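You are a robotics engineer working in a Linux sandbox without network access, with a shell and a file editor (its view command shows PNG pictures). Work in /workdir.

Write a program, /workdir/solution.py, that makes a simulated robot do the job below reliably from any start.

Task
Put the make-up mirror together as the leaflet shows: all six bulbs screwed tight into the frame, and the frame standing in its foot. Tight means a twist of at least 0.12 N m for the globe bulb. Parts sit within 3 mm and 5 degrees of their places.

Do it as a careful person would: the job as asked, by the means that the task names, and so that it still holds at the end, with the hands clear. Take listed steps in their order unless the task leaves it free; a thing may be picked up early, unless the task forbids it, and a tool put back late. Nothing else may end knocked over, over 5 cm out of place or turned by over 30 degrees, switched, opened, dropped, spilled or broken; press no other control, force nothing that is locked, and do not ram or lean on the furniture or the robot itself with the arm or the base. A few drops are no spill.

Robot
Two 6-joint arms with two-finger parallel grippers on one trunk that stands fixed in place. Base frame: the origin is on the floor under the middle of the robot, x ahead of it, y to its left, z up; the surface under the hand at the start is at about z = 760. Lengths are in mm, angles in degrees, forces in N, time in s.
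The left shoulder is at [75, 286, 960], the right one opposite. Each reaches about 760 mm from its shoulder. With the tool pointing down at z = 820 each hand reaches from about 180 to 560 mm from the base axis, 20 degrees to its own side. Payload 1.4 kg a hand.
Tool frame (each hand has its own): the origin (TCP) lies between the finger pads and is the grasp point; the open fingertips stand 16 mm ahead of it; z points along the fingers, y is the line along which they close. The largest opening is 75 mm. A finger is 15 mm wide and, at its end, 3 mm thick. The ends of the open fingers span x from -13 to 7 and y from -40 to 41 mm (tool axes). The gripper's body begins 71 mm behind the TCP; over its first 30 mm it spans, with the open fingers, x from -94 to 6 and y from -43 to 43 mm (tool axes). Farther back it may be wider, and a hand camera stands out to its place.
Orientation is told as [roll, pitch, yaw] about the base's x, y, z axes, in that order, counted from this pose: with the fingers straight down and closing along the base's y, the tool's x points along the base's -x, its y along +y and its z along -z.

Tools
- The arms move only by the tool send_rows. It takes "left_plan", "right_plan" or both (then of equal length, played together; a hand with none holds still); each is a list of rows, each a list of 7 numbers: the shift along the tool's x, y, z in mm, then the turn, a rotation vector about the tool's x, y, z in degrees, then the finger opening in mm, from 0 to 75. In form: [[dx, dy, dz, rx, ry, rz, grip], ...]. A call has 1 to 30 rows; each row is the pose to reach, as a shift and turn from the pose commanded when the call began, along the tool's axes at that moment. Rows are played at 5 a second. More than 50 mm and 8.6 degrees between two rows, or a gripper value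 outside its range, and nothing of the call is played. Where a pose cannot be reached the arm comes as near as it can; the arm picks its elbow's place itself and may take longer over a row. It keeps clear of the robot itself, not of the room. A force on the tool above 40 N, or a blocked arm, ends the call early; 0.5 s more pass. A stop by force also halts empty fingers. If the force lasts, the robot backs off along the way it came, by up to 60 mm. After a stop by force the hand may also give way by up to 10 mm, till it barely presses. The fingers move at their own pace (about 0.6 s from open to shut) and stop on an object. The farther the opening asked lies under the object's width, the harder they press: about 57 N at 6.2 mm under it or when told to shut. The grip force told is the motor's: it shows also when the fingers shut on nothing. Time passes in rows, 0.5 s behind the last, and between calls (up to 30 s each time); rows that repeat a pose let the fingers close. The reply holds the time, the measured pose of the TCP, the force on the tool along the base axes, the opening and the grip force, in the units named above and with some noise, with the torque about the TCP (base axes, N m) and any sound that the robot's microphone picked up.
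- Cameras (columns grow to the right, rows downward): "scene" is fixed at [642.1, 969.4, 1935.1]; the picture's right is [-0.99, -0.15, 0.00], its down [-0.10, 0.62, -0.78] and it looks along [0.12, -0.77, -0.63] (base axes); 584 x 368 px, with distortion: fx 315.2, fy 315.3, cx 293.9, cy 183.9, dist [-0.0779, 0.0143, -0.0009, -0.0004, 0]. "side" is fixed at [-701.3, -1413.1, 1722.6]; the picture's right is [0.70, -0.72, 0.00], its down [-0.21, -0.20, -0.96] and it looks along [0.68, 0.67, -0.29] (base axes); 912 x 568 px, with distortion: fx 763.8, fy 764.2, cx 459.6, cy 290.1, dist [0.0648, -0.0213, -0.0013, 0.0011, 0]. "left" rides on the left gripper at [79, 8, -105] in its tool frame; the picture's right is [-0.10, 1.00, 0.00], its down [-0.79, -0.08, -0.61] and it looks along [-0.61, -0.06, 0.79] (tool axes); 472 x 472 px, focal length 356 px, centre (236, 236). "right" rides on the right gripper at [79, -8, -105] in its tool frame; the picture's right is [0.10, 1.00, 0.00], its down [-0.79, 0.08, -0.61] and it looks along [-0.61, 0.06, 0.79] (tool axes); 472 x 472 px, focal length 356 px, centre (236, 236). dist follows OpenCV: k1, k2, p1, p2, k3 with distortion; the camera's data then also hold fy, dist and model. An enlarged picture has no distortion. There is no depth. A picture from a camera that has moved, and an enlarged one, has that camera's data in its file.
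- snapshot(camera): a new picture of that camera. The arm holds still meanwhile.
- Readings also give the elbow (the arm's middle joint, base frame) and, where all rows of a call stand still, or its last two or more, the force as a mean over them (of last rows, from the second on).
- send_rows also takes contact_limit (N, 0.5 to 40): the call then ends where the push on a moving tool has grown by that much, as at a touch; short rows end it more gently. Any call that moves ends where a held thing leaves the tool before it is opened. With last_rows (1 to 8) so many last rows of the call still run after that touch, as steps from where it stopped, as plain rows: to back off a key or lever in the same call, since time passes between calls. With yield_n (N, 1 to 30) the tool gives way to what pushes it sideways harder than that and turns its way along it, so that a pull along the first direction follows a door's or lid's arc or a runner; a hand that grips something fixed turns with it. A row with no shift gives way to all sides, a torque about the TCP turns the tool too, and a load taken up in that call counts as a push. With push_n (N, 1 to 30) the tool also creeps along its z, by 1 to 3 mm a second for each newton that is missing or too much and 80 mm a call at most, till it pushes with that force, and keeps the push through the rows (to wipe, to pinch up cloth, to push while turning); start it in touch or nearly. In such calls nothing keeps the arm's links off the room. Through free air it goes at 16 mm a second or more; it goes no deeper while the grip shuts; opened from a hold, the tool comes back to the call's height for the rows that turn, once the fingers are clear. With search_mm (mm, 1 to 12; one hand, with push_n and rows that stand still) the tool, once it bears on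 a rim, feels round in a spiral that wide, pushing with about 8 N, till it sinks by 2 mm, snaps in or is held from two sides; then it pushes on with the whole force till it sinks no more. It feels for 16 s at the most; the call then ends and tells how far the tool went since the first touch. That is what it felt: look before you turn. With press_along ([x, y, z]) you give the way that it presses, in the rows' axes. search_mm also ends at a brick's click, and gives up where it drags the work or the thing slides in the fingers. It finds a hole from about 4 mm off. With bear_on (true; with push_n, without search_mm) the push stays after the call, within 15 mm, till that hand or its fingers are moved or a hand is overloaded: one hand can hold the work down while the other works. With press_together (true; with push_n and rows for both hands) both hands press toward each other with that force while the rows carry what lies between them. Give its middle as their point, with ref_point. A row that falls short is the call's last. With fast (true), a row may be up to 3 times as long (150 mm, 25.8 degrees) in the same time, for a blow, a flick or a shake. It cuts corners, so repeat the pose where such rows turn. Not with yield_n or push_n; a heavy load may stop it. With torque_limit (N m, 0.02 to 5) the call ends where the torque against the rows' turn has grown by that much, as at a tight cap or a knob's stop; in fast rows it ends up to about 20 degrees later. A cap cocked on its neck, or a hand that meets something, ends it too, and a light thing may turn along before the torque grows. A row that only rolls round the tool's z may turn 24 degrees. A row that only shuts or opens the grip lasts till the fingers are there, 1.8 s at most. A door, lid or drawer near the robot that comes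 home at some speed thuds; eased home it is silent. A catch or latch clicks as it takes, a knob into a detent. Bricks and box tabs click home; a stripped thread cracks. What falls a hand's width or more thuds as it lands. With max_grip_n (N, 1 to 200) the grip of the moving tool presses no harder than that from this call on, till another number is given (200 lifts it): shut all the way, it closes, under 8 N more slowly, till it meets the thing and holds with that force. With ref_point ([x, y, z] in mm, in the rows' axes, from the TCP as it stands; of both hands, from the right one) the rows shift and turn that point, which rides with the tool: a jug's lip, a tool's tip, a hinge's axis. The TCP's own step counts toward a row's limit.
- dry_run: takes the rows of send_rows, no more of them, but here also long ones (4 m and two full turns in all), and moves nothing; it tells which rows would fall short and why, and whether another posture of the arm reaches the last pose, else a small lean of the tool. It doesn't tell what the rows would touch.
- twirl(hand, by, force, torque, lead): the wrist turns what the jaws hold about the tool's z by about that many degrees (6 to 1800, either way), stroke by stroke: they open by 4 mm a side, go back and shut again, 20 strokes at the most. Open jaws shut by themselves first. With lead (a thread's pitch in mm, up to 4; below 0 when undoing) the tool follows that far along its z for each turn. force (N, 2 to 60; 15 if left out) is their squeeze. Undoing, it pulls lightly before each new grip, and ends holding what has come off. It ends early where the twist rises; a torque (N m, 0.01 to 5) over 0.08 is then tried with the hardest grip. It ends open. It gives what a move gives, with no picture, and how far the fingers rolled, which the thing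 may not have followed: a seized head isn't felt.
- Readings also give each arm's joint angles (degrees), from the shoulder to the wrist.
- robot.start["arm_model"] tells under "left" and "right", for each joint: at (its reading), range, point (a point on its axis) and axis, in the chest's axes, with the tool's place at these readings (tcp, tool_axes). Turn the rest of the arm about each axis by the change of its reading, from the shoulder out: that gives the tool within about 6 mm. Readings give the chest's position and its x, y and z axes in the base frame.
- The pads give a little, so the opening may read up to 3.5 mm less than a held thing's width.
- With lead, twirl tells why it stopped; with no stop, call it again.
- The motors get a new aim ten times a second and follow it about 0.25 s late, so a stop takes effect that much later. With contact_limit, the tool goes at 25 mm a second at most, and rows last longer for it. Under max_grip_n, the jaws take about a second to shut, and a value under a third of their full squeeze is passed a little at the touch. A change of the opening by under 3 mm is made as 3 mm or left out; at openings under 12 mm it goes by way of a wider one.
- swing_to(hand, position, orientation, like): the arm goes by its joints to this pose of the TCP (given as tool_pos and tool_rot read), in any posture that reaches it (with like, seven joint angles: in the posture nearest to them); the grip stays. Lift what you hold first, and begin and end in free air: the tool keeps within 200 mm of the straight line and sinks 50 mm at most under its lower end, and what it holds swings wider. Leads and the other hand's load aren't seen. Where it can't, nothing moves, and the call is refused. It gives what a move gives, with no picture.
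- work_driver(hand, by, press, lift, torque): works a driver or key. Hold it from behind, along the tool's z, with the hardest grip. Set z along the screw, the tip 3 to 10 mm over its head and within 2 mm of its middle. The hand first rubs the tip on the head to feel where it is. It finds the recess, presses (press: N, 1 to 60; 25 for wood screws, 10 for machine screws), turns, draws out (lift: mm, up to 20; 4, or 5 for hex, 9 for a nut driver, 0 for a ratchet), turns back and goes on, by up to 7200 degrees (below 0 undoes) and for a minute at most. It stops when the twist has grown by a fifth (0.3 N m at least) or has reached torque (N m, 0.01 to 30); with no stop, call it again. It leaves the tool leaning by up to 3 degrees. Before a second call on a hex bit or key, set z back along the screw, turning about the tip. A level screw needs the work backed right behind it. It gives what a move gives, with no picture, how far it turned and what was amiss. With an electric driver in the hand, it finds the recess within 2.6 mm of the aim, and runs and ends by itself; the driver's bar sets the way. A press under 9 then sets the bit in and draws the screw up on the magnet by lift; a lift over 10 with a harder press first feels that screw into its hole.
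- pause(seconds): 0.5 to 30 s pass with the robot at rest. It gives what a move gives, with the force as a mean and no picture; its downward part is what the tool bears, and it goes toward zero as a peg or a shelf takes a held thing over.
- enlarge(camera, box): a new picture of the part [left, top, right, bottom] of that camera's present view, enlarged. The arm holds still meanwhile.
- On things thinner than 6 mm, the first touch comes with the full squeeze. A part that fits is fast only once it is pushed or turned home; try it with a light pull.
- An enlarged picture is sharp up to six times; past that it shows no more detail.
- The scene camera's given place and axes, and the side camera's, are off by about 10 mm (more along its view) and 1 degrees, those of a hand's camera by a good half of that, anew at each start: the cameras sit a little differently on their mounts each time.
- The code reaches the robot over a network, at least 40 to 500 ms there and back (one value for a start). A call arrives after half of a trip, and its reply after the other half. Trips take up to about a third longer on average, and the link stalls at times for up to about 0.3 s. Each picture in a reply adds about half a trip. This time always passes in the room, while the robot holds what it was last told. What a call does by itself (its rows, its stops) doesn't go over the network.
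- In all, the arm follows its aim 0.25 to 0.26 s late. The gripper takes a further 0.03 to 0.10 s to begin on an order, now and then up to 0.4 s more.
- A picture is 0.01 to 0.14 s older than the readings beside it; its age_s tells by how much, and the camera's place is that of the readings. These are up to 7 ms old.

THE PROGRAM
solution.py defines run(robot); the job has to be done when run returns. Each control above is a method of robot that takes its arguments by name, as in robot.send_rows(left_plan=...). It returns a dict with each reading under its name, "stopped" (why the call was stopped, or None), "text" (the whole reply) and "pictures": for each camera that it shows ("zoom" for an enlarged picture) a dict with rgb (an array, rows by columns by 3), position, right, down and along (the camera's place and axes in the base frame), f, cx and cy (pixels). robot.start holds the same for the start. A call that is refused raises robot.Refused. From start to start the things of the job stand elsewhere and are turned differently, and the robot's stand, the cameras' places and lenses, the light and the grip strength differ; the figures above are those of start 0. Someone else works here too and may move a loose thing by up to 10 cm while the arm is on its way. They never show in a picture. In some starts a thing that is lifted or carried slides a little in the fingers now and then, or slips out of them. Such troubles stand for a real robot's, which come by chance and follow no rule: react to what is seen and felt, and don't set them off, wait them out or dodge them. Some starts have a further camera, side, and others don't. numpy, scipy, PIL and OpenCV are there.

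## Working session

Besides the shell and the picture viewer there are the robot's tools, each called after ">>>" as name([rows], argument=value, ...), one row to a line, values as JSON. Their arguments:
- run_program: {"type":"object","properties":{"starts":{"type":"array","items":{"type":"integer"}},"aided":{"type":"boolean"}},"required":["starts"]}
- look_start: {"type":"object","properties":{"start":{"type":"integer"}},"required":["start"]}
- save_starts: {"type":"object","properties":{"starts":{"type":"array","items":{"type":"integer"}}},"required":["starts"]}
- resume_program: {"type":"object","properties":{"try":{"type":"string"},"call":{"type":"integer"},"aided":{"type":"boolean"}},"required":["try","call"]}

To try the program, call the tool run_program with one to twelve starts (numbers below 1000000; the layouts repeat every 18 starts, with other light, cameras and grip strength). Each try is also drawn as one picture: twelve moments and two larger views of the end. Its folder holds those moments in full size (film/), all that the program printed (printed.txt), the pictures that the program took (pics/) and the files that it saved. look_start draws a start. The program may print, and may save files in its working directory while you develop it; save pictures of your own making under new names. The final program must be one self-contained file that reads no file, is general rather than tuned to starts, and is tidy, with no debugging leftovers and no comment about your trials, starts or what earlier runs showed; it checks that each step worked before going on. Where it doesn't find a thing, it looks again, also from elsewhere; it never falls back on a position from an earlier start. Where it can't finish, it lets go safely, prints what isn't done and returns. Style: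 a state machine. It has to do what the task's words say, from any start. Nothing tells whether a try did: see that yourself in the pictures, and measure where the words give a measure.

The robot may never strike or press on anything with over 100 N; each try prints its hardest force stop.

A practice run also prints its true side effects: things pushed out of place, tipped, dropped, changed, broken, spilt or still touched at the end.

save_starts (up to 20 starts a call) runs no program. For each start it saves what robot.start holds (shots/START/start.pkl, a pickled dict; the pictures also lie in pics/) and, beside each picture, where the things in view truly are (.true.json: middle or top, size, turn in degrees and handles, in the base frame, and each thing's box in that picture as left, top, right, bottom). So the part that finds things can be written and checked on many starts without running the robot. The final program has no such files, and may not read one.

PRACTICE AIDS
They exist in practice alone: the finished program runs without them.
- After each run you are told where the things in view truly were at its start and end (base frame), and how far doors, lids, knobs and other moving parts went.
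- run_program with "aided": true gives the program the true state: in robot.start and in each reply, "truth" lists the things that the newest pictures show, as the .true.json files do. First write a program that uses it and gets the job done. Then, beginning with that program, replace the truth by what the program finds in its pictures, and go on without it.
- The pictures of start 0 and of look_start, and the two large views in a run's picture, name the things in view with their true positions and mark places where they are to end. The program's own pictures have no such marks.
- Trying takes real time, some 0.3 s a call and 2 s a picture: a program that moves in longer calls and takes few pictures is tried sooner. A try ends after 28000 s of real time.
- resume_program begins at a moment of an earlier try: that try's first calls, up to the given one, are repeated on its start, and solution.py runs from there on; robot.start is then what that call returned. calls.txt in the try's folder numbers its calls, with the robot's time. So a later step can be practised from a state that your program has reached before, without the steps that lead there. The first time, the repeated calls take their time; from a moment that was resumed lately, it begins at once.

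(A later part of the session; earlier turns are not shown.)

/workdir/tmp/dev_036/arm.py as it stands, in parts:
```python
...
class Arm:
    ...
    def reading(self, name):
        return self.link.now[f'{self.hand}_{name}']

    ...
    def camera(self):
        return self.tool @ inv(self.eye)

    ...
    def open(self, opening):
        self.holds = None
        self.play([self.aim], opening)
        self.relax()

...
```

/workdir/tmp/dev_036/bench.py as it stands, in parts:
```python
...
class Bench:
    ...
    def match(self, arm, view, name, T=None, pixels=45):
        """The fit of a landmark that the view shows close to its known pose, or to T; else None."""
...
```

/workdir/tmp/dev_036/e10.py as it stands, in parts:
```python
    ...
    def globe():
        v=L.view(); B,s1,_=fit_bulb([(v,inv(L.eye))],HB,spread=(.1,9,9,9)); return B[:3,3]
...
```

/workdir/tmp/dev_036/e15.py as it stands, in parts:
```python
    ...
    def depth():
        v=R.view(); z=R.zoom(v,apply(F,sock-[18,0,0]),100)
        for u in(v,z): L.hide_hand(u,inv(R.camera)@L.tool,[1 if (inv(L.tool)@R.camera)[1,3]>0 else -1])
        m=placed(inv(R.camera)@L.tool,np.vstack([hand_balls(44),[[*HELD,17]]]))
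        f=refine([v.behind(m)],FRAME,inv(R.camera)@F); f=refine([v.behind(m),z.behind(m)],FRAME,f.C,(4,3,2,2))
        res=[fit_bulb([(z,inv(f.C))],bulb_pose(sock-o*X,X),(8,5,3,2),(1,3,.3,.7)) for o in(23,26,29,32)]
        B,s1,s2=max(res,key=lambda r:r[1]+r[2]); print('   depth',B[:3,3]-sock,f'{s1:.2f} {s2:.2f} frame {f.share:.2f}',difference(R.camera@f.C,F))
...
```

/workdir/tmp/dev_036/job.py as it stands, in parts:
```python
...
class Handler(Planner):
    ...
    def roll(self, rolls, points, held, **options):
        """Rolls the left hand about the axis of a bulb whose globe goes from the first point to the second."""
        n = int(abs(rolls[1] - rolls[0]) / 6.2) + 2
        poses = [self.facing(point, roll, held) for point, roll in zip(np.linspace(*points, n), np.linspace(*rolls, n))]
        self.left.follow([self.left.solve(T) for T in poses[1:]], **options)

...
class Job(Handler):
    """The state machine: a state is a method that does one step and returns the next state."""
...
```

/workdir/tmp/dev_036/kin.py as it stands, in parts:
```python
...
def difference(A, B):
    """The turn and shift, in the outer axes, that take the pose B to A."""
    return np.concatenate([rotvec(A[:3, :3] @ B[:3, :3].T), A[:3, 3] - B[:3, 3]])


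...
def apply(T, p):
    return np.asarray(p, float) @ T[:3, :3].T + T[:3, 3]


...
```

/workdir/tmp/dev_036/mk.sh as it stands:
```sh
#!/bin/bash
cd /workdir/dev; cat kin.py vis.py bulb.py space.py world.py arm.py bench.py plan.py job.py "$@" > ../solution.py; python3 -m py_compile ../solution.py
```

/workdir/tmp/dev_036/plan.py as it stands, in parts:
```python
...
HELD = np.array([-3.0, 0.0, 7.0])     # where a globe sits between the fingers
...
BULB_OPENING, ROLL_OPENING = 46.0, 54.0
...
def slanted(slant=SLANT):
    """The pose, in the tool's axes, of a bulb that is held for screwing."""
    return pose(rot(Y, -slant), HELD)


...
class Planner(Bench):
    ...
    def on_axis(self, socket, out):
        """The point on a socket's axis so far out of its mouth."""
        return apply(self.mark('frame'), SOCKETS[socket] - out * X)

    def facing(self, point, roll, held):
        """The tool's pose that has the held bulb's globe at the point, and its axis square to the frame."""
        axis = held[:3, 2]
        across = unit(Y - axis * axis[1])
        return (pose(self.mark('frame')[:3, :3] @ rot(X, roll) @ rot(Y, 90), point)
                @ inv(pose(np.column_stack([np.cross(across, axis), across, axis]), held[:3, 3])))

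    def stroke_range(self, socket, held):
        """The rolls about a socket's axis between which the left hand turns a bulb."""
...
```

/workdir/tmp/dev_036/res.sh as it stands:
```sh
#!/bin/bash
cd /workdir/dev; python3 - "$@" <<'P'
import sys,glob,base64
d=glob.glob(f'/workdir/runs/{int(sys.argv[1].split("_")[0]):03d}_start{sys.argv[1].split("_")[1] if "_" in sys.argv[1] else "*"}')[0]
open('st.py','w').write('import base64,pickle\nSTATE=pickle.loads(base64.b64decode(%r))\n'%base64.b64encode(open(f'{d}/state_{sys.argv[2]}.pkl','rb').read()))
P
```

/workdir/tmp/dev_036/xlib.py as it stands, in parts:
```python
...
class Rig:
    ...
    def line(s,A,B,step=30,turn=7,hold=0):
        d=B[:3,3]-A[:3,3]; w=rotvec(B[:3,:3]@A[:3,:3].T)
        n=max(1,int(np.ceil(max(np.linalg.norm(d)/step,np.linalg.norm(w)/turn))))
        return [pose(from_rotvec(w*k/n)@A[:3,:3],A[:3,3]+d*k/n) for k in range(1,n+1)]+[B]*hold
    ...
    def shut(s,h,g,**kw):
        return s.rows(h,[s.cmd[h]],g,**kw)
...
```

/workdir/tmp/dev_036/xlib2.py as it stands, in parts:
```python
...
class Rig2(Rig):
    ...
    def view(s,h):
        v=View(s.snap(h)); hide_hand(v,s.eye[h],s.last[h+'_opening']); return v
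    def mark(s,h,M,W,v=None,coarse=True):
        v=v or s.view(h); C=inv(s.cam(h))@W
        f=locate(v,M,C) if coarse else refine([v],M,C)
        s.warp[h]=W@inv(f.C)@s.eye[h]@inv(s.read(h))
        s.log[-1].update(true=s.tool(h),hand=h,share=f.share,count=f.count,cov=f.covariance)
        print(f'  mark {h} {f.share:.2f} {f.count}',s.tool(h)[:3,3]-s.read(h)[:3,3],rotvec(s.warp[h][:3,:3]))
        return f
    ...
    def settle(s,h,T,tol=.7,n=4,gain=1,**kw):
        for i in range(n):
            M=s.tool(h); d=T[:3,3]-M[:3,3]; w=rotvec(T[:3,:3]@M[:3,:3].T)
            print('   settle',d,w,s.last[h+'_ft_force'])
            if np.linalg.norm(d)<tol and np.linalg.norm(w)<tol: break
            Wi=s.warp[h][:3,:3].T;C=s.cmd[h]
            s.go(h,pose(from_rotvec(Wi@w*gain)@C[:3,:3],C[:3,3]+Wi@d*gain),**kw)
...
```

```bash
cd /workdir/dev; cat vis.py; cat ../runs/036_start2/printed.txt | cut -c1-160 | tail -120
```

```text
# ---------------------------------------------------------------- pictures

def colour(name, rgb):
    """How pink, warm or light a colour is, scaled so that the kit's edges make a step of about 1."""
    r, g, b = rgb[..., 0], rgb[..., 1], rgb[..., 2]
    total = r + g + b + 30
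    if name == 'pink':
        return (r + b - 2 * g) / total / 0.15
    if name == 'warm':
        return (r - b) / total / 0.18
    return np.log(total) / 0.7


class View:
    """One picture; points are given in its camera's axes (right, down, along)."""

    def __init__(self, picture):
        self.rgb = cv2.GaussianBlur(np.asarray(picture['rgb'], np.float32), (0, 0), 0.7)
        self.f, self.c = float(picture['f']), np.array([picture['cx'], picture['cy']], float) - 0.5
        axes = np.column_stack([picture[k] for k in ('right', 'down', 'along')])
        self.told = pose(Rotation.from_matrix(axes).as_matrix(), picture['position'])
        self.size = np.array(self.rgb.shape[1::-1])
        self.hidden = np.zeros(self.rgb.shape[:2], np.uint8)

    def project(self, p):
        p = np.asarray(p, float)
        return p[..., :2] / np.maximum(p[..., 2:], 1.0) * self.f + self.c

    def ray(self, uv):
        uv = np.asarray(uv, float)
        d = np.concatenate([(uv - self.c) / self.f, np.ones(uv.shape[:-1] + (1,))], -1)
        return d / np.linalg.norm(d, axis=-1, keepdims=True)

    def sample(self, uv):
        at = [uv[..., 1], uv[..., 0]]
        return np.stack([map_coordinates(self.rgb[..., k], at, order=1, mode='nearest') for k in range(3)], -1)

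    def lookup(self, image, uv):
        ij = np.clip(np.round(uv).astype(int), 0, self.size - 1)
        return image[ij[..., 1], ij[..., 0]]

    def shows(self, uv):
        inside = ((uv > 3) & (uv < self.size - 4)).all(-1)
        return inside & (self.lookup(self.hidden, uv) == 0)

    @cached_property
    def slopes(self):
        """Products of the colour slopes across and down the picture, summed over the colours."""
        image = cv2.GaussianBlur(np.sqrt(self.rgb + 8), (0, 0), 1.0)
        du, dv = cv2.Sobel(image, cv2.CV_32F, 1, 0) / 8, cv2.Sobel(image, cv2.CV_32F, 0, 1) / 8
        return np.stack([(du * du).sum(-1), (du * dv).sum(-1), (dv * dv).sum(-1)], -1)

    @cached_property
    def detail(self):
        """From 0 to 1, how much the picture changes round each pixel."""
        energy = self.slopes[..., 0] + self.slopes[..., 2]
        return cv2.GaussianBlur(energy / (energy + 0.1), (0, 0), 1.0)

    def edginess(self, uv, n):
        """From 0 to 1, how clearly an edge with the normal n passes through each of these pixels."""
        g = self.lookup(self.slopes, uv)
        across = g[..., 0] * n[..., 0] ** 2 + 2 * g[..., 1] * n[..., 0] * n[..., 1] + g[..., 2] * n[..., 1] ** 2
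        total = g[..., 0] + g[..., 2]
        return np.maximum(4 * across - 3 * total, 0) / (total + 0.02)

    def hide(self, points):
        """Marks the convex hull of these points as covered by something else."""
        hull = cv2.convexHull(np.clip(self.project(points), -9000, 9000).astype(np.int32))
        cv2.fillConvexPoly(self.hidden, hull, 1)
        cv2.polylines(self.hidden, [hull], True, 1, 7)

    def behind(self, balls):
        """A copy of the view in which these balls (x, y, z, radius) cover what lies behind them."""
        view = copy(self)
        view.hidden = self.hidden.copy()
        for ball in balls[balls[:, 2] > 40]:
            cv2.circle(view.hidden, self.project(ball[:3]).astype(int).tolist(), int(self.f * (ball[3] + 2) / ball[2]) + 2, 1, -1)
        return view


# ---------------------------------------------------------------- edge models

class Edges:
    """Points on a thing's edges, with outward normal and tangent. Where the wall between a
    point and its twin at the back faces the camera, the twin makes the outline."""

    def __init__(self, front, back, normal, tangent, channel, sign):
        self.front, self.back, self.normal, self.tangent = front, back, normal, tangent
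        self.channel, self.sign = np.broadcast_to(channel, len(front)), np.broadcast_to(sign, len(front))

    def __add__(self, other):
        return Edges(*[np.concatenate([a, b]) for a, b in zip(vars(self).values(), vars(other).values())])

    def only(self, keep):
        return Edges(*[a[keep] for a in vars(self).values()])

    def seen_from(self, eye):
        wall = ((eye - self.front) * self.normal).sum(1) > 0
        return np.where(wall[:, None], self.back, self.front), self.normal, self.tangent


def prism(centre, half, radius, axis, front, back, channel, sign, step=4.0):
    """Edges of a rounded rectangle drawn out along an axis; sign tells whether the channel is
    higher (1) or lower (-1) inside it."""
    points, normals = [], []
    for k in range(4):
        n = np.array([np.cos(k * np.pi / 2), np.sin(k * np.pi / 2)])
        t = np.array([-n[1], n[0]])
        out, along = half[k % 2], half[1 - k % 2] - radius
        count = int(2 * along / step)
        for s in (np.arange(count) + 0.5) / max(count, 1) * 2 - 1:
            points.append(n * out + t * s * along)
            normals.append(n)
        count = int(radius * np.pi / 2 / step + 0.5)
        for a in (np.arange(count) + 0.5) / max(count, 1) * np.pi / 2:
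            m = n * np.cos(a) + t * np.sin(a)
            points.append(n * (out - radius) + t * along + m * radius)
            normals.append(m)
    points, normals = np.array(points) + centre, np.insert(normals, axis, 0, 1)
    return Edges(np.insert(points, axis, front, 1), np.insert(points, axis, back, 1), normals,
                 np.cross(np.eye(3)[axis], normals), channel, sign)


def image_edges(view, model, C):
    """The model's points in the camera's axes and in the picture, with their normals there."""
    points, normal, tangent = model.seen_from(inv(C)[:3, 3])
    P = apply(C, points)
    uv = view.project(P)
    t = view.project(P + 0.1 * tangent @ C[:3, :3].T) - uv
    n = np.column_stack([-t[:, 1], t[:, 0]]) / (np.linalg.norm(t, axis=1, keepdims=True) + 1e-12)
    n *= np.sign(((view.project(P + 0.1 * normal @ C[:3, :3].T) - uv) * n).sum(1))[:, None]
    return P, uv, n


def step_strength(model, inner, outer):
    """How well pairs of colours fit the inside and outside of the model's edges."""
    strength = np.zeros(inner.shape[:-1])
    for name in set(model.channel):
        m = model.channel == name
        if name == 'any':
            strength[m] = np.linalg.norm(inner[m] - outer[m], axis=-1) / 90
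        else:
            strength[m] = colour(name, inner[m]) - colour(name, outer[m])
    return strength * model.sign.reshape((-1,) + (1,) * (strength.ndim - 1))


def find_edges(view, model, uv, n, reach):
    """Offsets along the normals n to the nearest fitting edge, and which of them were found."""
    s = np.arange(-reach - 5, reach + 5.01, 0.5)
    profile = view.sample(uv[:, None] + n[:, None] * s[None, :, None])
    strength = step_strength(model, profile[:, 5:-15], profile[:, 15:-5])
    k = np.argmax(np.minimum(strength, 1.3 + 0.1 * strength) * (1 - 0.5 * (s[10:-10] / reach) ** 2), 1)
    i = np.arange(len(k))
    change = profile[i, k + 5] - profile[i, k + 15]
    window = (profile[i[:, None], k[:, None] + np.arange(4, 17)] * change[:, None]).sum(-1)
    slope = window[:, :-2] - window[:, 2:]
    j = np.clip(np.argmax(slope, 1), 1, 9)
    a, b, c = slope[i, j - 1], slope[i, j], slope[i, j + 1]
    offset = s[k + 5 + j] + 0.5 * np.clip(0.5 * (a - c) / np.minimum(a - 2 * b + c, -1e-6), -1, 1)
    found = (strength[i, k] > 0.22) & (b >= a) & (b >= c) & view.shows(uv + n * offset[:, None])
    return offset, found


class Fit:
    """A model's pose C in the camera's axes; share of its visible edge points that the picture
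    bears out, their count, and the covariance of turn (degrees) and shift (mm)."""

    def __init__(self, C, share, count, covariance):
        self.C, self.share, self.count, self.covariance = C, share, count, covariance


def refine(views, model, C, reaches=(10, 7, 5, 3, 2), spread=(8, 30), expected=None):
    """Fits the model's pose to the edges in pictures taken from one place."""
    expected = C if expected is None else expected
    prior = np.diag(1 / np.repeat(np.asarray(spread, float), 3) ** 2)
    for reach in reaches:
        rows, offsets, visible = [], [], 0
        for view in views:
            P, uv, n = image_edges(view, model, C)
            offset, found = find_edges(view, model, uv, n, reach)
            shown = view.shows(uv) & (P[:, 2] > 20)
            g = np.column_stack([n, -(n * P[:, :2]).sum(1) / P[:, 2]]) * view.f / P[:, 2:]
            rows.append(np.hstack([np.cross(P - C[:3, 3], g) * np.pi / 180, g])[found & shown])
            offsets.append(offset[found & shown])
            visible += shown.sum()
        J, r = np.vstack(rows), np.concatenate(offsets)
        back = difference(expected, C)
        x = np.zeros(6)
        for scale in (1, 0.6, 0.4, 0.3, 0.3):
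            w = 1 / (1 + ((r - J @ x) / (scale * reach)) ** 2) ** 2
            H = J.T @ (J * w[:, None]) + prior
            x = np.linalg.solve(H, J.T @ (w * r) + prior @ back)
        C = moved(C, x)
    count = int((abs(r - J @ x) < 1.2).sum())
    return Fit(C, count / max(visible, 1), count, np.linalg.inv(H))


def edge_score(view, model, C, shifts, gap=3):
    """How well the model's outline, moved by each of the shifts in the picture, meets edges."""
    _, uv, n = image_edges(view, model, C)
    score = np.zeros(len(shifts))
    for name in set(model.channel):
        m = model.channel == name
        image = cv2.GaussianBlur(colour(name, view.rgb), (0, 0), gap / 2)
        at = uv[m] + shifts[:, None]
        step = (view.lookup(image, at - gap * n[m]) - view.lookup(image, at + gap * n[m])) * model.sign[m]
        score += ((np.clip(step, -0.1, 0.5) - 0.1) * view.shows(at)).sum(1)
    return score


def spot(view, camera, model, T, reach, yaws):
    """The pose, slid from T over the table by up to reach and turned by one of the yaws, at which
    the model's coloured outline best meets edges."""
    model = model.only(model.channel != 'light')
    model = model.only(np.arange(len(model.front)) % (len(model.front) // 60) == 0)
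    image = cv2.GaussianBlur(colour(model.channel[0], view.rgb), (0, 0), 2.5)
    grid = np.arange(-reach, reach + 1, 5.0)
    slides = np.stack(np.meshgrid(grid, grid, 0), -1).reshape(-1, 3)
    best = []
    for yaw in yaws:
        turned = moved(T, np.array([0, 0, yaw, 0, 0, 0]))
        P, _, n = image_edges(view, model, inv(camera) @ turned)
        uv = view.project(P + (slides @ camera[:3, :3])[:, None])
        step = (view.lookup(image, uv - 6 * n) - view.lookup(image, uv + 6 * n)) * model.sign
        score = ((np.clip(step, -0.1, 0.6) - 0.15) * view.shows(uv)).sum(1)
        best.append((score.max(), shifted(turned, slides[score.argmax()])))
    return max(best, key=lambda b: b[0])[1]


def locate(view, model, C, pixels=45, rolls=(-6, -3, 0, 3, 6)):
    """Finds a model whose pose in the camera's axes is known roughly."""
    grid = np.arange(-pixels, pixels + 1, 3.0)
    shifts = np.stack(np.meshgrid(grid, grid), -1).reshape(-1, 2)
    sparse = model.only(np.arange(len(model.front)) % 2 == 0)
    starts = []
    for roll in rolls:
        turned = pose(rot(C[:3, 3], roll)) @ C
        score = edge_score(view, sparse, turned, shifts)
        middle = np.clip(image_edges(view, sparse, turned)[1].mean(0), 0, view.size)
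        swing = np.cross(view.ray(middle), view.ray(middle + shifts[score.argmax()]))
        starts.append((score.max(), pose(from_rotvec(np.degrees(swing))) @ turned))
    starts.sort(key=lambda s: -s[0])
    return max((refine([view], model, C0, expected=C) for _, C0 in starts[:2]), key=lambda fit: fit.count)


# ---------------------------------------------------------------- the kit

TABLE_Z, BOARD_Z = 760.0, 769.0
FOOT_HEIGHT = 32.0
FACE_X, MOUTH_X, TONGUE_END = -8.0, -21.0, -150.0
SOCKETS = [np.array([MOUTH_X, y, z]) for z in (-70.0, 0.0, 70.0) for y in (68.0, -68.0)]
GLOBE, CAP_END = 17.0, 34.0


def frame_edges():
    """The frame in its own axes: x into the sockets, z from the tongue to the top."""
    plate = prism((0, 0), (90, 105), 17, 0, -7.2, 7.2, 'pink', 1)
    tongue = prism((0, -135.5), (24.8, 15), 0, 0, -5.4, 5.4, 'pink', 1)
    edges = (plate.only((plate.normal[:, 2] > -0.5) | (abs(plate.front[:, 1]) > 36))
             + tongue.only(tongue.normal[:, 2] < 0.5)
             + prism((0, 0), (47.5, 91.3), 0, 0, -8.7, -8.7, 'pink', -1))
    for _, y, z in SOCKETS:
        edges += prism((y, z), (11.1, 11.1), 11.1, 0, MOUTH_X, FACE_X, 'pink', -1)
        edges += prism((y, z), (6.6, 6.6), 6.6, 0, MOUTH_X, MOUTH_X, 'light', -1, step=3)
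    return edges


def foot_edges():
    """The foot, with its origin under the middle of the slot, which runs along y."""
    return (prism((0, 0), (45, 70), 0, 2, FOOT_HEIGHT - 0.5, 0.5, 'pink', 1, step=3)
            + prism((0, 0), (6.4, 25.4), 0, 2, FOOT_HEIGHT - 1, FOOT_HEIGHT - 1, 'light', -1, step=2))


def tray_edges():
    edges = prism((0, 0), (64.1, 94.4), 0, 2, 18, 0, 'warm', -1)
    for x in (-35, 35):
        for y in (-65, 0, 65):
            edges += prism((x, y), (6.6, 6.6), 6.6, 2, 18, 18, 'light', -1, step=2.5)
    return edges


def finger_edges(opening):
    """The outline of both fingers' ends as the hand's camera sees it, in the tool's axes."""
    corners = np.array([[-43.2, 1.5, -26], [-8.2, -0.2, 14.4], [3.5, 0.4, 17], [5, 2.6, 16.3], [4.9, 7.6, -11]])
    outward = np.array([[-0.5, -1, 0.5], [0, -1, 0.3], [0.5, 0, 1], [0.2, 1, 0.2]])
    points, normals, tangents = [], [], []
    for side in ([1, 1, 1], [1, -1, 1]):
        for a, b, n, count in zip(corners, corners[1:], outward, (24, 6, 3, 18)):
            for t in np.arange(1, count + 1) / (count + 1):
                points.append((a + (b - a) * t + [0, opening / 2, 0]) * side)
                normals.append(n * side)
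                tangents.append(unit(b - a) * side)
    return Edges(np.array(points), np.array(points), np.array(normals), np.array(tangents), 'light', -1)


FRAME, FOOT, TRAY = frame_edges(), foot_edges(), tray_edges()
MODELS = {'frame': FRAME, 'foot': FOOT, 'tray': TRAY}


def fit_fingers(view, opening, C):
    """The tool's true pose in the camera's axes, from the fingers in the picture; C is the told one."""
    model = finger_edges(opening)
    grid = np.arange(-36, 36.1, 2.0)
    shifts = np.stack(np.meshgrid(grid, grid), -1).reshape(-1, 2)
    starts = []
    for depth in range(104, 162, 2):
        trial = pose(C[:3, :3], (0, 0, depth))
        score = edge_score(view, model, trial, shifts, gap=2)
        shift = shifts[score.argmax()] * trial[2, 3] / view.f
        starts.append((score.max(), pose(p=(*shift, 0)) @ trial))
    return refine([view], model, max(starts, key=lambda s: s[0])[1], (5, 4, 3, 2, 2), (0.4, 30), C)
  #189 depth 22.4
  #200 depth 22.4
  #220 depth 22.4
  #231 depth 22.3
  #251 depth 22.4
  #280 depth 22.4
  #291 depth 22.4
  #311 depth 22.5
  #316 twists [0.2  0.22 0.2  0.07 0.16 0.12 0.17 0.16 0.1  0.17 0.22 0.15 0.32 0.22 0.29 0.35 0.3  0.31 0.21 0.31 0.31 0.42 0.29 0.32 0.41]
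fetch call 484 t 1004.8
  #321 left again (-38,294,32 -72/-9) (-34,295,33 -71/-15)
  #329 picked [-1.28 -0.1   6.1 ] meant [-3. -0.  7.] open 32.2 z [ 0.25 -0.74 -0.62] axis [-0.41 -0.    0.91]
start_bulb call 497 t 1035.6
  #331 watch 3 [ 64.94 -15.67] 336 (-70, 15)
  #336 shift [ 1.53 -0.85  2.4 ]
  #340 bulb [-47.26   0.47  -2.14] tip [-2.   -3.06] hold [0.71 0.34 6.31] slant 19.3 side 0.4
  #346 bulb [-37.52   2.62   0.05] tip [2.62 0.34] hold [0.66 0.29 6.35] slant 19.3 side 0.4
  #351 bulb [-38.76  -0.48  -0.33] tip [-0.59  0.04] hold [0.93 0.02 6.39] slant 19.3 side 0.4
  #351 lined up, error [-1.68 -1.74  0.37]
  #355 bulb [-31.55  -0.84  -0.99] tip [-1.11  1.53] hold [0.78 0.59 6.41] slant 19.3 side 0.4
  #359 bulb [-28.96   0.43   0.28] tip [0.14 2.38] hold [0.58 0.16 6.57] slant 19.3 side 0.4
screw call 531 t 1093.2
  #372 depth 28.8
  #401 depth 26.7
  #430 depth 24.7
  #459 depth 22.8
  #488 depth 22.3
  #516 depth 22.3
  #543 depth 22.3
  #554 depth 22.2
  #559 twists [0.17 0.18 0.19 0.18 0.18 0.2  0.19 0.23 0.17 0.13 0.27 0.3  0.3  0.32 0.34 0.29 0.31 0.29 0.35 0.32]
fetch call 727 t 1475.7
  #564 left again (-36,231,31 -14/-13) (-33,231,32 -17/-14)
  #572 picked [-1.21 -0.14  6.36] meant [-3. -0.  7.] open 32.2 z [ 0.71 -0.21 -0.67] axis [-0.47 -0.    0.88]
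start_bulb call 740 t 1506.2
  #574 watch 5 [ 65.03 -15.58] 340 (-70, 15)
  #579 shift [-0.13 -0.72  0.3 ]
  #583 bulb [-45.8    1.64  -2.84] tip [-1.16 -4.32] hold [-4.56 -3.19 12.84] slant 23.2 side -0.1
  #587 bulb [-37.53   0.95   1.23] tip [0.82 0.47] hold [-1.6  -1.4  10.46] slant 23.2 side -0.1
  #587 lined up, error [-1.43 -1.45  1.52]
  #591 bulb [-31.06   0.14  -2.44] tip [ 0.07 -1.26] hold [-4.81 -2.77 14.17] slant 23.2 side -0.1
  #595 bulb [-31.19  -0.29  -3.1 ] tip [-0.45 -1.82] hold [-4.04 -2.64 13.48] slant 23.2 side -0.1
  #599 bulb [-28.26   1.28  -2.61] tip [ 0.87 -2.02] hold [-3.72 -2.57 12.98] slant 23.2 side -0.1
screw call 771 t 1561.2
  #612 depth 29.3
  #641 depth 27.1
  #670 depth 25.2
  #699 depth 23.1
  #728 depth 22.6
  #756 depth 22.5
  #775 depth 22.6
  #780 twists [0.15 0.18 0.2  0.2  0.18 0.16 0.18 0.19 0.17 0.28 0.28 0.29 0.18 0.23 0.21 0.28 0.32 0.36]
fetch call 948 t 1907.5
  #785 left again (-19,353,16 94/-19) (-15,355,16 94/-19)
  #794 picked [-2.25 -0.09  8.15] meant [-3.  0.  7.] open 32.2 z [-0.04  0.63 -0.77] axis [-0.53  0.    0.85]
start_bulb call 962 t 1941.1
  #796 watch 0 [64.94 -7.77] 343 (-65, 20)
  #801 shift [-0.38 -1.04  3.42]
  #805 bulb [-48.38   0.3   -0.07] tip [-1.18 -0.55] hold [-0.89  0.4   6.43] slant 29.8 side -0.0
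  #809 bulb [-37.6    2.65  -0.2 ] tip [ 2.2  -0.09] hold [-0.36  0.44  5.64] slant 29.8 side -0.0
  #814 bulb [-39.97  -1.29  -0.75] tip [-1.49 -0.6 ] hold [-1.56  0.6   7.73] slant 29.8 side -0.0
  #818 bulb [-40.05  -1.35  -0.48] tip [-1.44 -0.35] hold [-1.75  0.67  8.07] slant 29.8 side -0.0
  #818 lined up, error [1.39 0.56 0.31]
  #822 bulb [-29.15   0.19  -0.17] tip [-0.1   0.19] hold [-0.6   0.47  5.63] slant 29.8 side -0.0
screw call 994 t 1991.3
  #835 depth 28.7
  #864 depth 26.8
  #893 depth 24.8
  #922 depth 22.9
  #951 depth 22.4
  #979 depth 22.4
  #1008 depth 22.4
  #1019 depth 22.4
  #1039 depth 22.4
  #1044 twists [0.15 0.08 0.12 0.19 0.12 0.1  0.13 0.17 0.17 0.11 0.14 0.11 0.14 0.25 0.24 0.23 0.25 0.2  0.29 0.19 0.31 0.27]
fetch call 1212 t 2412.7
  #1049 left again (34,292,32 -71/-15) (34,293,32 -72/-15)
  #1059 picked [-2.66 -0.09  3.49] meant [-3. -0.  7.] open 32.2 z [ 0.23 -0.69 -0.69] axis [-0.47 -0.    0.88]
start_bulb call 1227 t 2448.1
  #1061 watch 2 [ 65.39 -15.6 ] 339 (-70, 15)
  #1066 shift [-0.2  -0.4  -1.16]
  #1070 bulb [-49.86   0.56  -3.59] tip [-0.41 -5.12] hold [-2.63 -1.41  2.34] slant 25.9 side 0.8
  #1076 bulb [-38.08   2.69   0.27] tip [ 2.64 -0.26] hold [-2.76 -0.59  2.16] slant 25.9 side 0.8
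  #1080 bulb [-39.11   0.76  -0.57] tip [ 0.67 -1.18] hold [-2.74 -0.57  2.03] slant 25.9 side 0.8
  #1080 lined up, error [-0.75 -1.88  1.11]
  #1084 bulb [-28.74   0.07  -1.32] tip [ 0.21 -1.03] hold [-2.54 -0.51  2.06] slant 25.9 side 0.8
screw call 1256 t 2497.2
  #1097 depth 28.6
  #1126 depth 26.8
  #1155 depth 24.8
  #1184 depth 22.9
  #1213 depth 22.4
  #1224 depth 22.4
  #1244 depth 22.3
  #1255 depth 22.4
  #1260 twists [0.15 0.13 0.11 0.17 0.11 0.13 0.12 0.11 0.11 0.18 0.19 0.25 0.27 0.22 0.25 0.32 0.28]
fetch call 1428 t 2829.7
  #1265 left again (35,230,31 -15/-15) (37,231,31 -18/-15)
  #1273 picked [ 0.24 -0.12  6.77] meant [-3. -0.  7.] open 32.2 z [ 0.69 -0.23 -0.68] axis [-0.47 -0.    0.88]
start_bulb call 1441 t 2860.0
  #1275 watch 4 [ 65.26 -15.52] 339 (-70, 15)
  #1280 shift [-2.22 -0.59 -0.26]
  #1284 bulb [-45.85   0.54  -1.25] tip [-3.57 -3.1 ] hold [ 0.65 -1.44 10.27] slant 20.2 side 0.3
  #1288 bulb [-37.69   1.52   0.42] tip [1.4  0.06] hold [ 1.29 -1.2   9.68] slant 20.2 side 0.3
  #1288 lined up, error [-0.62 -2.09  1.38]
  #1292 bulb [-31.19   0.23  -2.89] tip [ 0.46 -1.23] hold [ 0.56 -1.25 10.47] slant 20.2 side 0.3
  #1296 bulb [-30.84   0.52  -3.91] tip [ 0.69 -1.95] hold [ 0.52 -1.29 10.35] slant 20.2 side 0.3
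  #1300 bulb [-28.73   1.09  -1.22] tip [ 1.66 -0.  ] hold [ 0.96 -0.95 10.07] slant 20.2 side 0.3
screw call 1472 t 2914.4
  #1313 depth 28.7
  #1342 depth 26.6
  #1370 depth 24.7
  #1399 depth 22.7
  #1428 depth 22.3
  #1457 depth 22.3
  #1468 depth 22.3
  #1473 twists [0.16 0.16 0.16 0.14 0.16 0.2  0.14 0.15 0.12 0.22 0.25 0.22 0.28 0.29 0.2  0.32 0.38]
check call 1641 t 3244.3
  #1476 standing [ 0.13 -1.1  -0.5  -3.08  1.82  2.24]
The mirror stands in its foot, with all six bulbs tight.
```

```bash
cd /workdir/runs; ls 036_start2 | grep -v state_; ls 037_start2 | head -20; head -c 1500 036_start2/calls.txt; du -sh /workdir/runs; df -h /workdir | tail -1
```

```text
calls.txt
cams.pkl
film
film.png
log.pkl
pics
printed.txt
solution.py
calls.txt
film
film.png
pics
printed.txt
solution.py
1 0.2 s snapshot
2 3.7 s send_rows
3 4.0 s snapshot
4 9.3 s send_rows
5 12.0 s send_rows
6 12.3 s snapshot
7 15.9 s send_rows
8 16.3 s snapshot
9 20.8 s send_rows
10 21.1 s snapshot
11 26.7 s send_rows
12 31.3 s send_rows
13 31.7 s snapshot
14 36.1 s send_rows
15 36.5 s snapshot
16 40.7 s send_rows
17 43.2 s send_rows
18 43.5 s snapshot
19 46.7 s send_rows
20 47.0 s snapshot
21 51.8 s send_rows
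22 52.1 s snapshot
23 57.1 s send_rows
24 57.5 s snapshot
25 60.8 s send_rows
26 61.2 s snapshot
27 65.3 s send_rows
28 65.6 s snapshot
29 70.3 s send_rows
30 70.7 s snapshot
31 73.6 s send_rows
32 73.9 s snapshot
33 77.4 s send_rows
34 77.8 s snapshot
35 81.4 s send_rows
36 81.7 s snapshot
37 85.1 s send_rows
38 85.5 s snapshot
39 89.6 s send_rows
40 89.9 s snapshot
41 94.9 s send_rows
42 95.3 s snapshot
43 99.9 s send_rows
44 100.3 s snapshot
45 105.2 s send_rows
46 105.5 s snapshot
47 110.3 s send_rows
48 110.7 s snapshot
49 115.1 s send_rows
50 115.4 s snapshot
51 122.6 s send_rows
52 122.9 s snapshot
53 127.5 s send_rows
54 127.8 s snapshot
55 136.5 s send_rows
56 136.8 s snapshot
57 139.5 s send_rows
58 139.8 s snapshot
59 142.5 s send_rows
60 144.4 s send_rows
61 146.6 s send_rows
62 146.9 s snapshot
63 149.9 s send_rows
64 150.2 s snapshot
65 153.2 s send_rows
66 155.1 s send_rows
67 156.9 s send_rows
68 159.6 s send_rows
69 160.8 s send_rows
70 161.9 s swing_to
71 164.3 s send_rows
72 166.4 s send_rows
73 166.7 s snapshot
74 171.2 s send_rows
75 171.5 s snapshot
76 181.0 s sen1002M	/workdir/runs
/dev/vda        252G  2.5G   79G   4% /
```

```bash
cd /workdir/dev; cat > e20.py <<'E'

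def _screw(j):
    arm=j.left; socket=j.socket; held=slanted()
    first,last=j.stroke_range(socket,held); inward=j.mark('frame')[:3,0]
    arm.line(j.facing(j.globe(arm,j.on_axis(socket,27),12),last,held),8,3); shift=np.zeros(3)
    for n,grip in enumerate([6]*10+[6,6,8,8,10,10,12,12,15,15,20,20,25,30]):
        end=j.globe(arm,apply(arm.tool,HELD),9)
        j.roll((last,first),(end,end-shift),held)
        start=j.globe(arm,apply(arm.tool,HELD),9)
        shift=end-start-inward*(inward@(end-start))
        arm.settle(j.facing(start,first,held),HELD,0.8,2)
        out=j.depth(socket) if n>7 else 0
        arm.shut(grip); g=arm.reading('grasp_force')
        j.roll((first,last),(start,start+shift+1.5*inward),held,touching=True)
        m=-inward@arm.reading('moment'); v=j.right.view(); f=j.match(j.right,v,'frame')
        print(grip,g,arm.reading('grasp_force'),'out %.2f twist %.2f'%(out,m),'lag',arm.goal-arm.q,'frame',f and difference(j.right.camera@f.C,j.mark('frame')))
        arm.open(ROLL_OPENING)
    raise SystemExit
Job.screw=_screw
E
ls ../runs/031_start2/state_1*; ./res.sh 31_2 168; ./mk.sh dbg.py st.py dbg2.py e20.py
```

```text
../runs/031_start2/state_125.pkl
../runs/031_start2/state_149.pkl
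../runs/031_start2/state_168.pkl
../runs/031_start2/state_194.pkl
```

>>> resume_program(try="031_start2", call=168)

```text
start 2: the program crashed; ended at 1085 s after 371 calls; force stops 0; side effects: none; picture: runs/038_start2/film.png
truly, at the start (base frame, mm): pink mirror frame middle [515.0, -208.0, 818.0], turned 180.0 degrees; globe bulb middle [404.0, 41.0, 783.0], turned -90.0 degrees; globe bulb middle [500.0, 386.0, 783.0], turned 53.0 degrees; globe bulb middle [400.0, 176.0, 785.0], turned 44.0 degrees; globe bulb middle [427.0, 316.0, 785.0], turned -50.0 degrees; globe bulb middle [477.0, 58.0, 786.0], turned -58.0 degrees; globe bulb middle [460.0, 130.0, 786.0], turned 111.0 degrees; mirror kit board middle [515.0, 30.0, 782.0], turned -90.0 degrees; pink mirror foot middle [575.0, 30.0, 785.0], turned -90.0 degrees
truly, at the end (base frame, mm): pink mirror frame middle [562.0, 23.0, 904.0], turned -85.0 degrees; globe bulb middle [558.0, 253.0, 800.0], turned 31.0 degrees; globe bulb middle [500.0, 386.0, 783.0], turned 53.0 degrees; globe bulb middle [483.0, 311.0, 800.0], turned -118.0 degrees; globe bulb middle [541.0, -46.0, 856.0], turned -84.0 degrees; globe bulb middle [553.0, 311.0, 800.0], turned -23.0 degrees; globe bulb middle [489.0, 253.0, 800.0], turned 28.0 degrees; mirror kit board middle [515.0, 30.0, 782.0], turned -90.0 degrees; pink mirror foot middle [573.0, 24.0, 785.0], turned -85.0 degrees; mirror kit leaflet middle [743.0, 30.0, 893.0], turned -90.0 degrees; slim lipstick cap middle [886.0, 7.0, 828.0], turned 170.0 degrees; lipstick cap middle [913.0, 27.0, 814.0], turned 176.0 degrees
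h 22.5
15 13.6 12.5 out 22.45 twist 0.38 lag [-0.1   0.2  -0.37  0.6   0.68 -1.41] frame [ 2.68  0.75  0.34  4.71 -7.33  1.1 ]
  #288 depth 22.4
15 15.0 13.8 out 22.39 twist 0.36 lag [ 0.12  0.08 -0.43  0.87  1.16 -1.49] frame [ 2.71  1.08  0.74  5.01 -7.08  1.46]
  #300 depth 22.4
20 20.0 19.3 out 22.41 twist 0.47 lag [ 0.05  0.17 -0.26  0.35  0.96 -2.64] frame [ 2.84  0.66  1.46  3.69 -8.21  1.54]
  #312 depth 22.5
20 20.3 21.0 out 22.47 twist 0.67 lag [-0.37  0.23  0.31  1.77  1.69 -3.48] frame [ 10.14   0.94   3.21   7.11 -24.52  10.6 ]
  # 316 send_rows  left hand out of reach, approached as far as the arm can: row 1 (row 1: the arm can't take that pose from this posture; short by 0.0 mm and 7.0 degrees)
  #325 depth 22.5
25 25.4 23.4 out 22.55 twist 0.24 lag [-0.49  1.03  0.52  0.69 -0.51 -0.8 ] frame [  2.68   1.14   3.92   3.72 -11.9    1.37]
_screw: the bulb is not where it should be
recover call 499 t 999.8
survey call 506 t 1009.5
  obs #344 left frame share 0.69 n 337 d 6.6 REJECTED off [ 0.27 -0.86  4.   -2.59 -7.39  1.41] res [-2.59 -7.39  1.41]
  #346 standing [-0.11 -1.53  0.11 -1.78  0.33  0.97]
  obs #366 left tray share 0.63 n 63 d 11.8 REJECTED off [  3.89  -7.63   2.44  20.78  -3.93 -21.71] res [ 20.78  -3.93 -21.71]
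  #370 scan (-34,294,32 -71/-14) (35,293,33 -72/-14) (-33,230,33 -15/-13) (-14,355,16 93/-19) (35,230,33 -16/-15)
Traceback (most recent call last):
  File "solution.py", line 1944, in run
    try: j.run(getattr(j,state))
         ~~~~~^^^^^^^^^^^^^^^^^^
  File "solution.py", line 1517, in run
    state = state()
  File "solution.py", line 1951, in _screw
    arm.line(j.facing(j.globe(arm,j.on_axis(socket,27),12),last,held),8,3); shift=np.zeros(3)
                      ~~~~~~~^^^^^^^^^^^^^^^^^^^^^^^^^^^^^
  File "solution.py", line 1139, in globe
    middle = find_globe(view or arm.view(), apply(inv(arm.camera), near), across, 8)
  File "solution.py", line 555, in find_globe
    s = np.linspace(-half, half, count)
ValueError: Number of samples, -89, must be non-negative.
```

```bash
cd /workdir; grep -v depth runs/038_start2/printed.txt | cut -c1-200 | head -70
```

```text
stand_frame call 168 t 407.0
  #6 tongue [ 6.72  6.23  0.59 -4.71 14.71 30.4 ] F [-4.4, -4.1, -3.7]
  #12 tongue [ 5.68  6.07 -0.05 -4.3   7.9  12.42] F [0.3, 1.6, -3.6]
  #16 tongue [ 5.94  5.75 -0.1  -3.89  8.12  7.02] F [-3.0, -2.2, -1.7]
  #20 tongue [ 0.79  1.63 -0.11 -1.03  0.8  -9.12] F [-4.1, -4.6, -3.3]
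  #22 tongue [ 0.78  1.66 -0.09 -1.    0.86 -9.1 ] F [-4.1, -4.6, -3.3]
  #26 tongue [ -0.24  -1.29   0.09   0.3    0.64 -22.78] F [-3.6, -2.5, -1.4]
  #32 standing [ 0.24 -0.62  0.31 -3.73  1.61  2.47]
fetch call 200 t 462.3
  #36 left again (-99,285,16 41/1) (-94,285,16 40/0)
  #46 picked [-1.34  0.05  6.59] meant [-3.  0.  7.] open 32.2 z [ 0.67  0.57 -0.48] axis [-0.47  0.    0.88]
start_bulb call 214 t 493.6
  #48 watch 1 [ 65.34 -15.37] 337 (-70, 15)
  #53 shift [ 1.59 -0.7   1.3 ]
  #57 bulb [-49.06   0.67  -0.89] tip [ 0.08 -2.37] hold [-1.32 -0.16  6.07] slant 26.0 side 2.1
  #61 bulb [-39.03  -1.09   0.42] tip [-1.15  0.33] hold [-1.15  0.23  5.7 ] slant 26.0 side 2.1
  #61 lined up, error [ 0.6   0.76 -0.13]
  #65 bulb [-29.31   0.06  -0.48] tip [-0.17  0.19] hold [-0.5  -0.13  5.14] slant 26.0 side 2.1
6 6.6 6.9 out 0.00 twist 0.14 lag [ 0.09  0.35 -0.8   0.92  0.53 -0.45] frame [0.3  1.27 0.41 5.03 0.63 0.4 ]
6 7.1 7.1 out 0.00 twist 0.16 lag [-0.04  0.53 -0.85  0.06  0.81 -0.34] frame [ 0.74  1.28  0.47  5.11 -0.83  0.52]
6 5.6 5.8 out 0.00 twist 0.20 lag [-0.11  0.04 -0.13 -0.06  0.28 -0.36] frame [ 1.13  1.4   0.6   4.93 -2.28  0.53]
6 6.6 5.8 out 0.00 twist 0.12 lag [ 0.09  0.13 -0.26  0.49  0.66 -0.47] frame [ 0.88  1.35  0.47  5.24 -1.94  0.43]
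6 6.6 6.3 out 0.00 twist 0.11 lag [-0.14  0.19 -0.2  -0.15  0.25  0.04] frame [ 0.62  1.33  0.47  5.17 -0.79  0.4 ]
6 6.4 6.5 out 0.00 twist 0.18 lag [-0.03  0.17 -0.   -0.64  0.44 -0.06] frame [ 0.42  1.3   0.61  5.54 -0.1   0.72]
6 6.9 6.3 out 0.00 twist 0.14 lag [ 0.02  0.52 -0.58 -0.24  0.92 -0.09] frame [ 0.54  1.25  0.59  5.58 -0.53  0.6 ]
6 5.8 5.8 out 0.00 twist 0.16 lag [ 0.03  0.32 -0.49  0.11  0.87 -0.41] frame [ 1.2   1.31  0.67  5.83 -2.51  0.71]
6 4.7 4.5 out 23.54 twist 0.15 lag [-0.12  0.36 -0.75  0.71  0.33 -0.05] frame [ 0.51  1.13  0.61  5.24 -0.52  0.5 ]
6 3.7 4.9 out 22.91 twist 0.21 lag [-0.11  0.32 -0.02 -0.17  0.43 -0.28] frame [ 1.67  2.55  0.13  8.64 -3.89  0.88]
6 6.5 3.0 out 22.41 twist 0.24 lag [ 0.03  0.1   0.25  0.04  0.81 -0.9 ] frame [ 2.06  1.7   0.3   6.52 -5.23  0.83]
6 6.6 5.3 out 22.44 twist 0.26 lag [ 0.14  0.09 -0.5   1.    1.05 -1.04] frame [ 2.49  1.68  0.08  6.91 -6.07  1.49]
8 10.7 7.0 out 22.33 twist 0.27 lag [-0.02  0.55 -0.48  0.56  0.86 -1.01] frame [ 2.46  1.16 -0.2   5.61 -6.28  1.35]
8 10.9 6.6 out 22.41 twist 0.24 lag [-0.07  0.16 -0.17  0.48  0.51 -0.61] frame [ 2.58  1.31  0.11  5.97 -5.92  1.41]
10 12.1 7.1 out 22.46 twist 0.26 lag [ 0.04  0.25 -0.3   0.68  0.62 -1.09] frame [ 2.48  1.99  0.1   7.35 -6.33  1.25]
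10 13.4 8.1 out 22.40 twist 0.36 lag [ 0.1   0.15 -0.48  0.81  1.16 -1.15] frame [ 2.57  1.01  0.25  5.   -6.56  1.18]
12 13.9 10.0 out 22.39 twist 0.28 lag [-0.1   0.17 -0.06  0.05  0.61 -1.38] frame [ 2.6   0.58  0.22  4.14 -6.58  1.18]
12 13.8 11.3 out 22.47 twist 0.32 lag [-0.03  0.13  0.04 -0.12  0.95 -1.43] frame [ 2.67  0.6   0.36  4.24 -6.92  1.12]
15 13.6 12.5 out 22.45 twist 0.38 lag [-0.1   0.2  -0.37  0.6   0.68 -1.41] frame [ 2.68  0.75  0.34  4.71 -7.33  1.1 ]
15 15.0 13.8 out 22.39 twist 0.36 lag [ 0.12  0.08 -0.43  0.87  1.16 -1.49] frame [ 2.71  1.08  0.74  5.01 -7.08  1.46]
20 20.0 19.3 out 22.41 twist 0.47 lag [ 0.05  0.17 -0.26  0.35  0.96 -2.64] frame [ 2.84  0.66  1.46  3.69 -8.21  1.54]
20 20.3 21.0 out 22.47 twist 0.67 lag [-0.37  0.23  0.31  1.77  1.69 -3.48] frame [ 10.14   0.94   3.21   7.11 -24.52  10.6 ]
  # 316 send_rows  left hand out of reach, approached as far as the arm can: row 1 (row 1: the arm can't take that pose from this posture; short by 0.0 mm and 7.0 degrees)
25 25.4 23.4 out 22.55 twist 0.24 lag [-0.49  1.03  0.52  0.69 -0.51 -0.8 ] frame [  2.68   1.14   3.92   3.72 -11.9    1.37]
_screw: the bulb is not where it should be
recover call 499 t 999.8
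survey call 506 t 1009.5
  obs #344 left frame share 0.69 n 337 d 6.6 REJECTED off [ 0.27 -0.86  4.   -2.59 -7.39  1.41] res [-2.59 -7.39  1.41]
  #346 standing [-0.11 -1.53  0.11 -1.78  0.33  0.97]
  obs #366 left tray share 0.63 n 63 d 11.8 REJECTED off [  3.89  -7.63   2.44  20.78  -3.93 -21.71] res [ 20.78  -3.93 -21.71]
  #370 scan (-34,294,32 -71/-14) (35,293,33 -72/-14) (-33,230,33 -15/-13) (-14,355,16 93/-19) (35,230,33 -16/-15)
Traceback (most recent call last):
  File "solution.py", line 1944, in run
    try: j.run(getattr(j,state))
         ~~~~~^^^^^^^^^^^^^^^^^^
  File "solution.py", line 1517, in run
    state = state()
  File "solution.py", line 1951, in _screw
    arm.line(j.facing(j.globe(arm,j.on_axis(socket,27),12),last,held),8,3); shift=np.zeros(3)
                      ~~~~~~~^^^^^^^^^^^^^^^^^^^^^^^^^^^^^
  File "solution.py", line 1139, in globe
    middle = find_globe(view or arm.view(), apply(inv(arm.camera), near), across, 8)
  File "solution.py", line 555, in find_globe
    s = np.linspace(-half, half, count)
```

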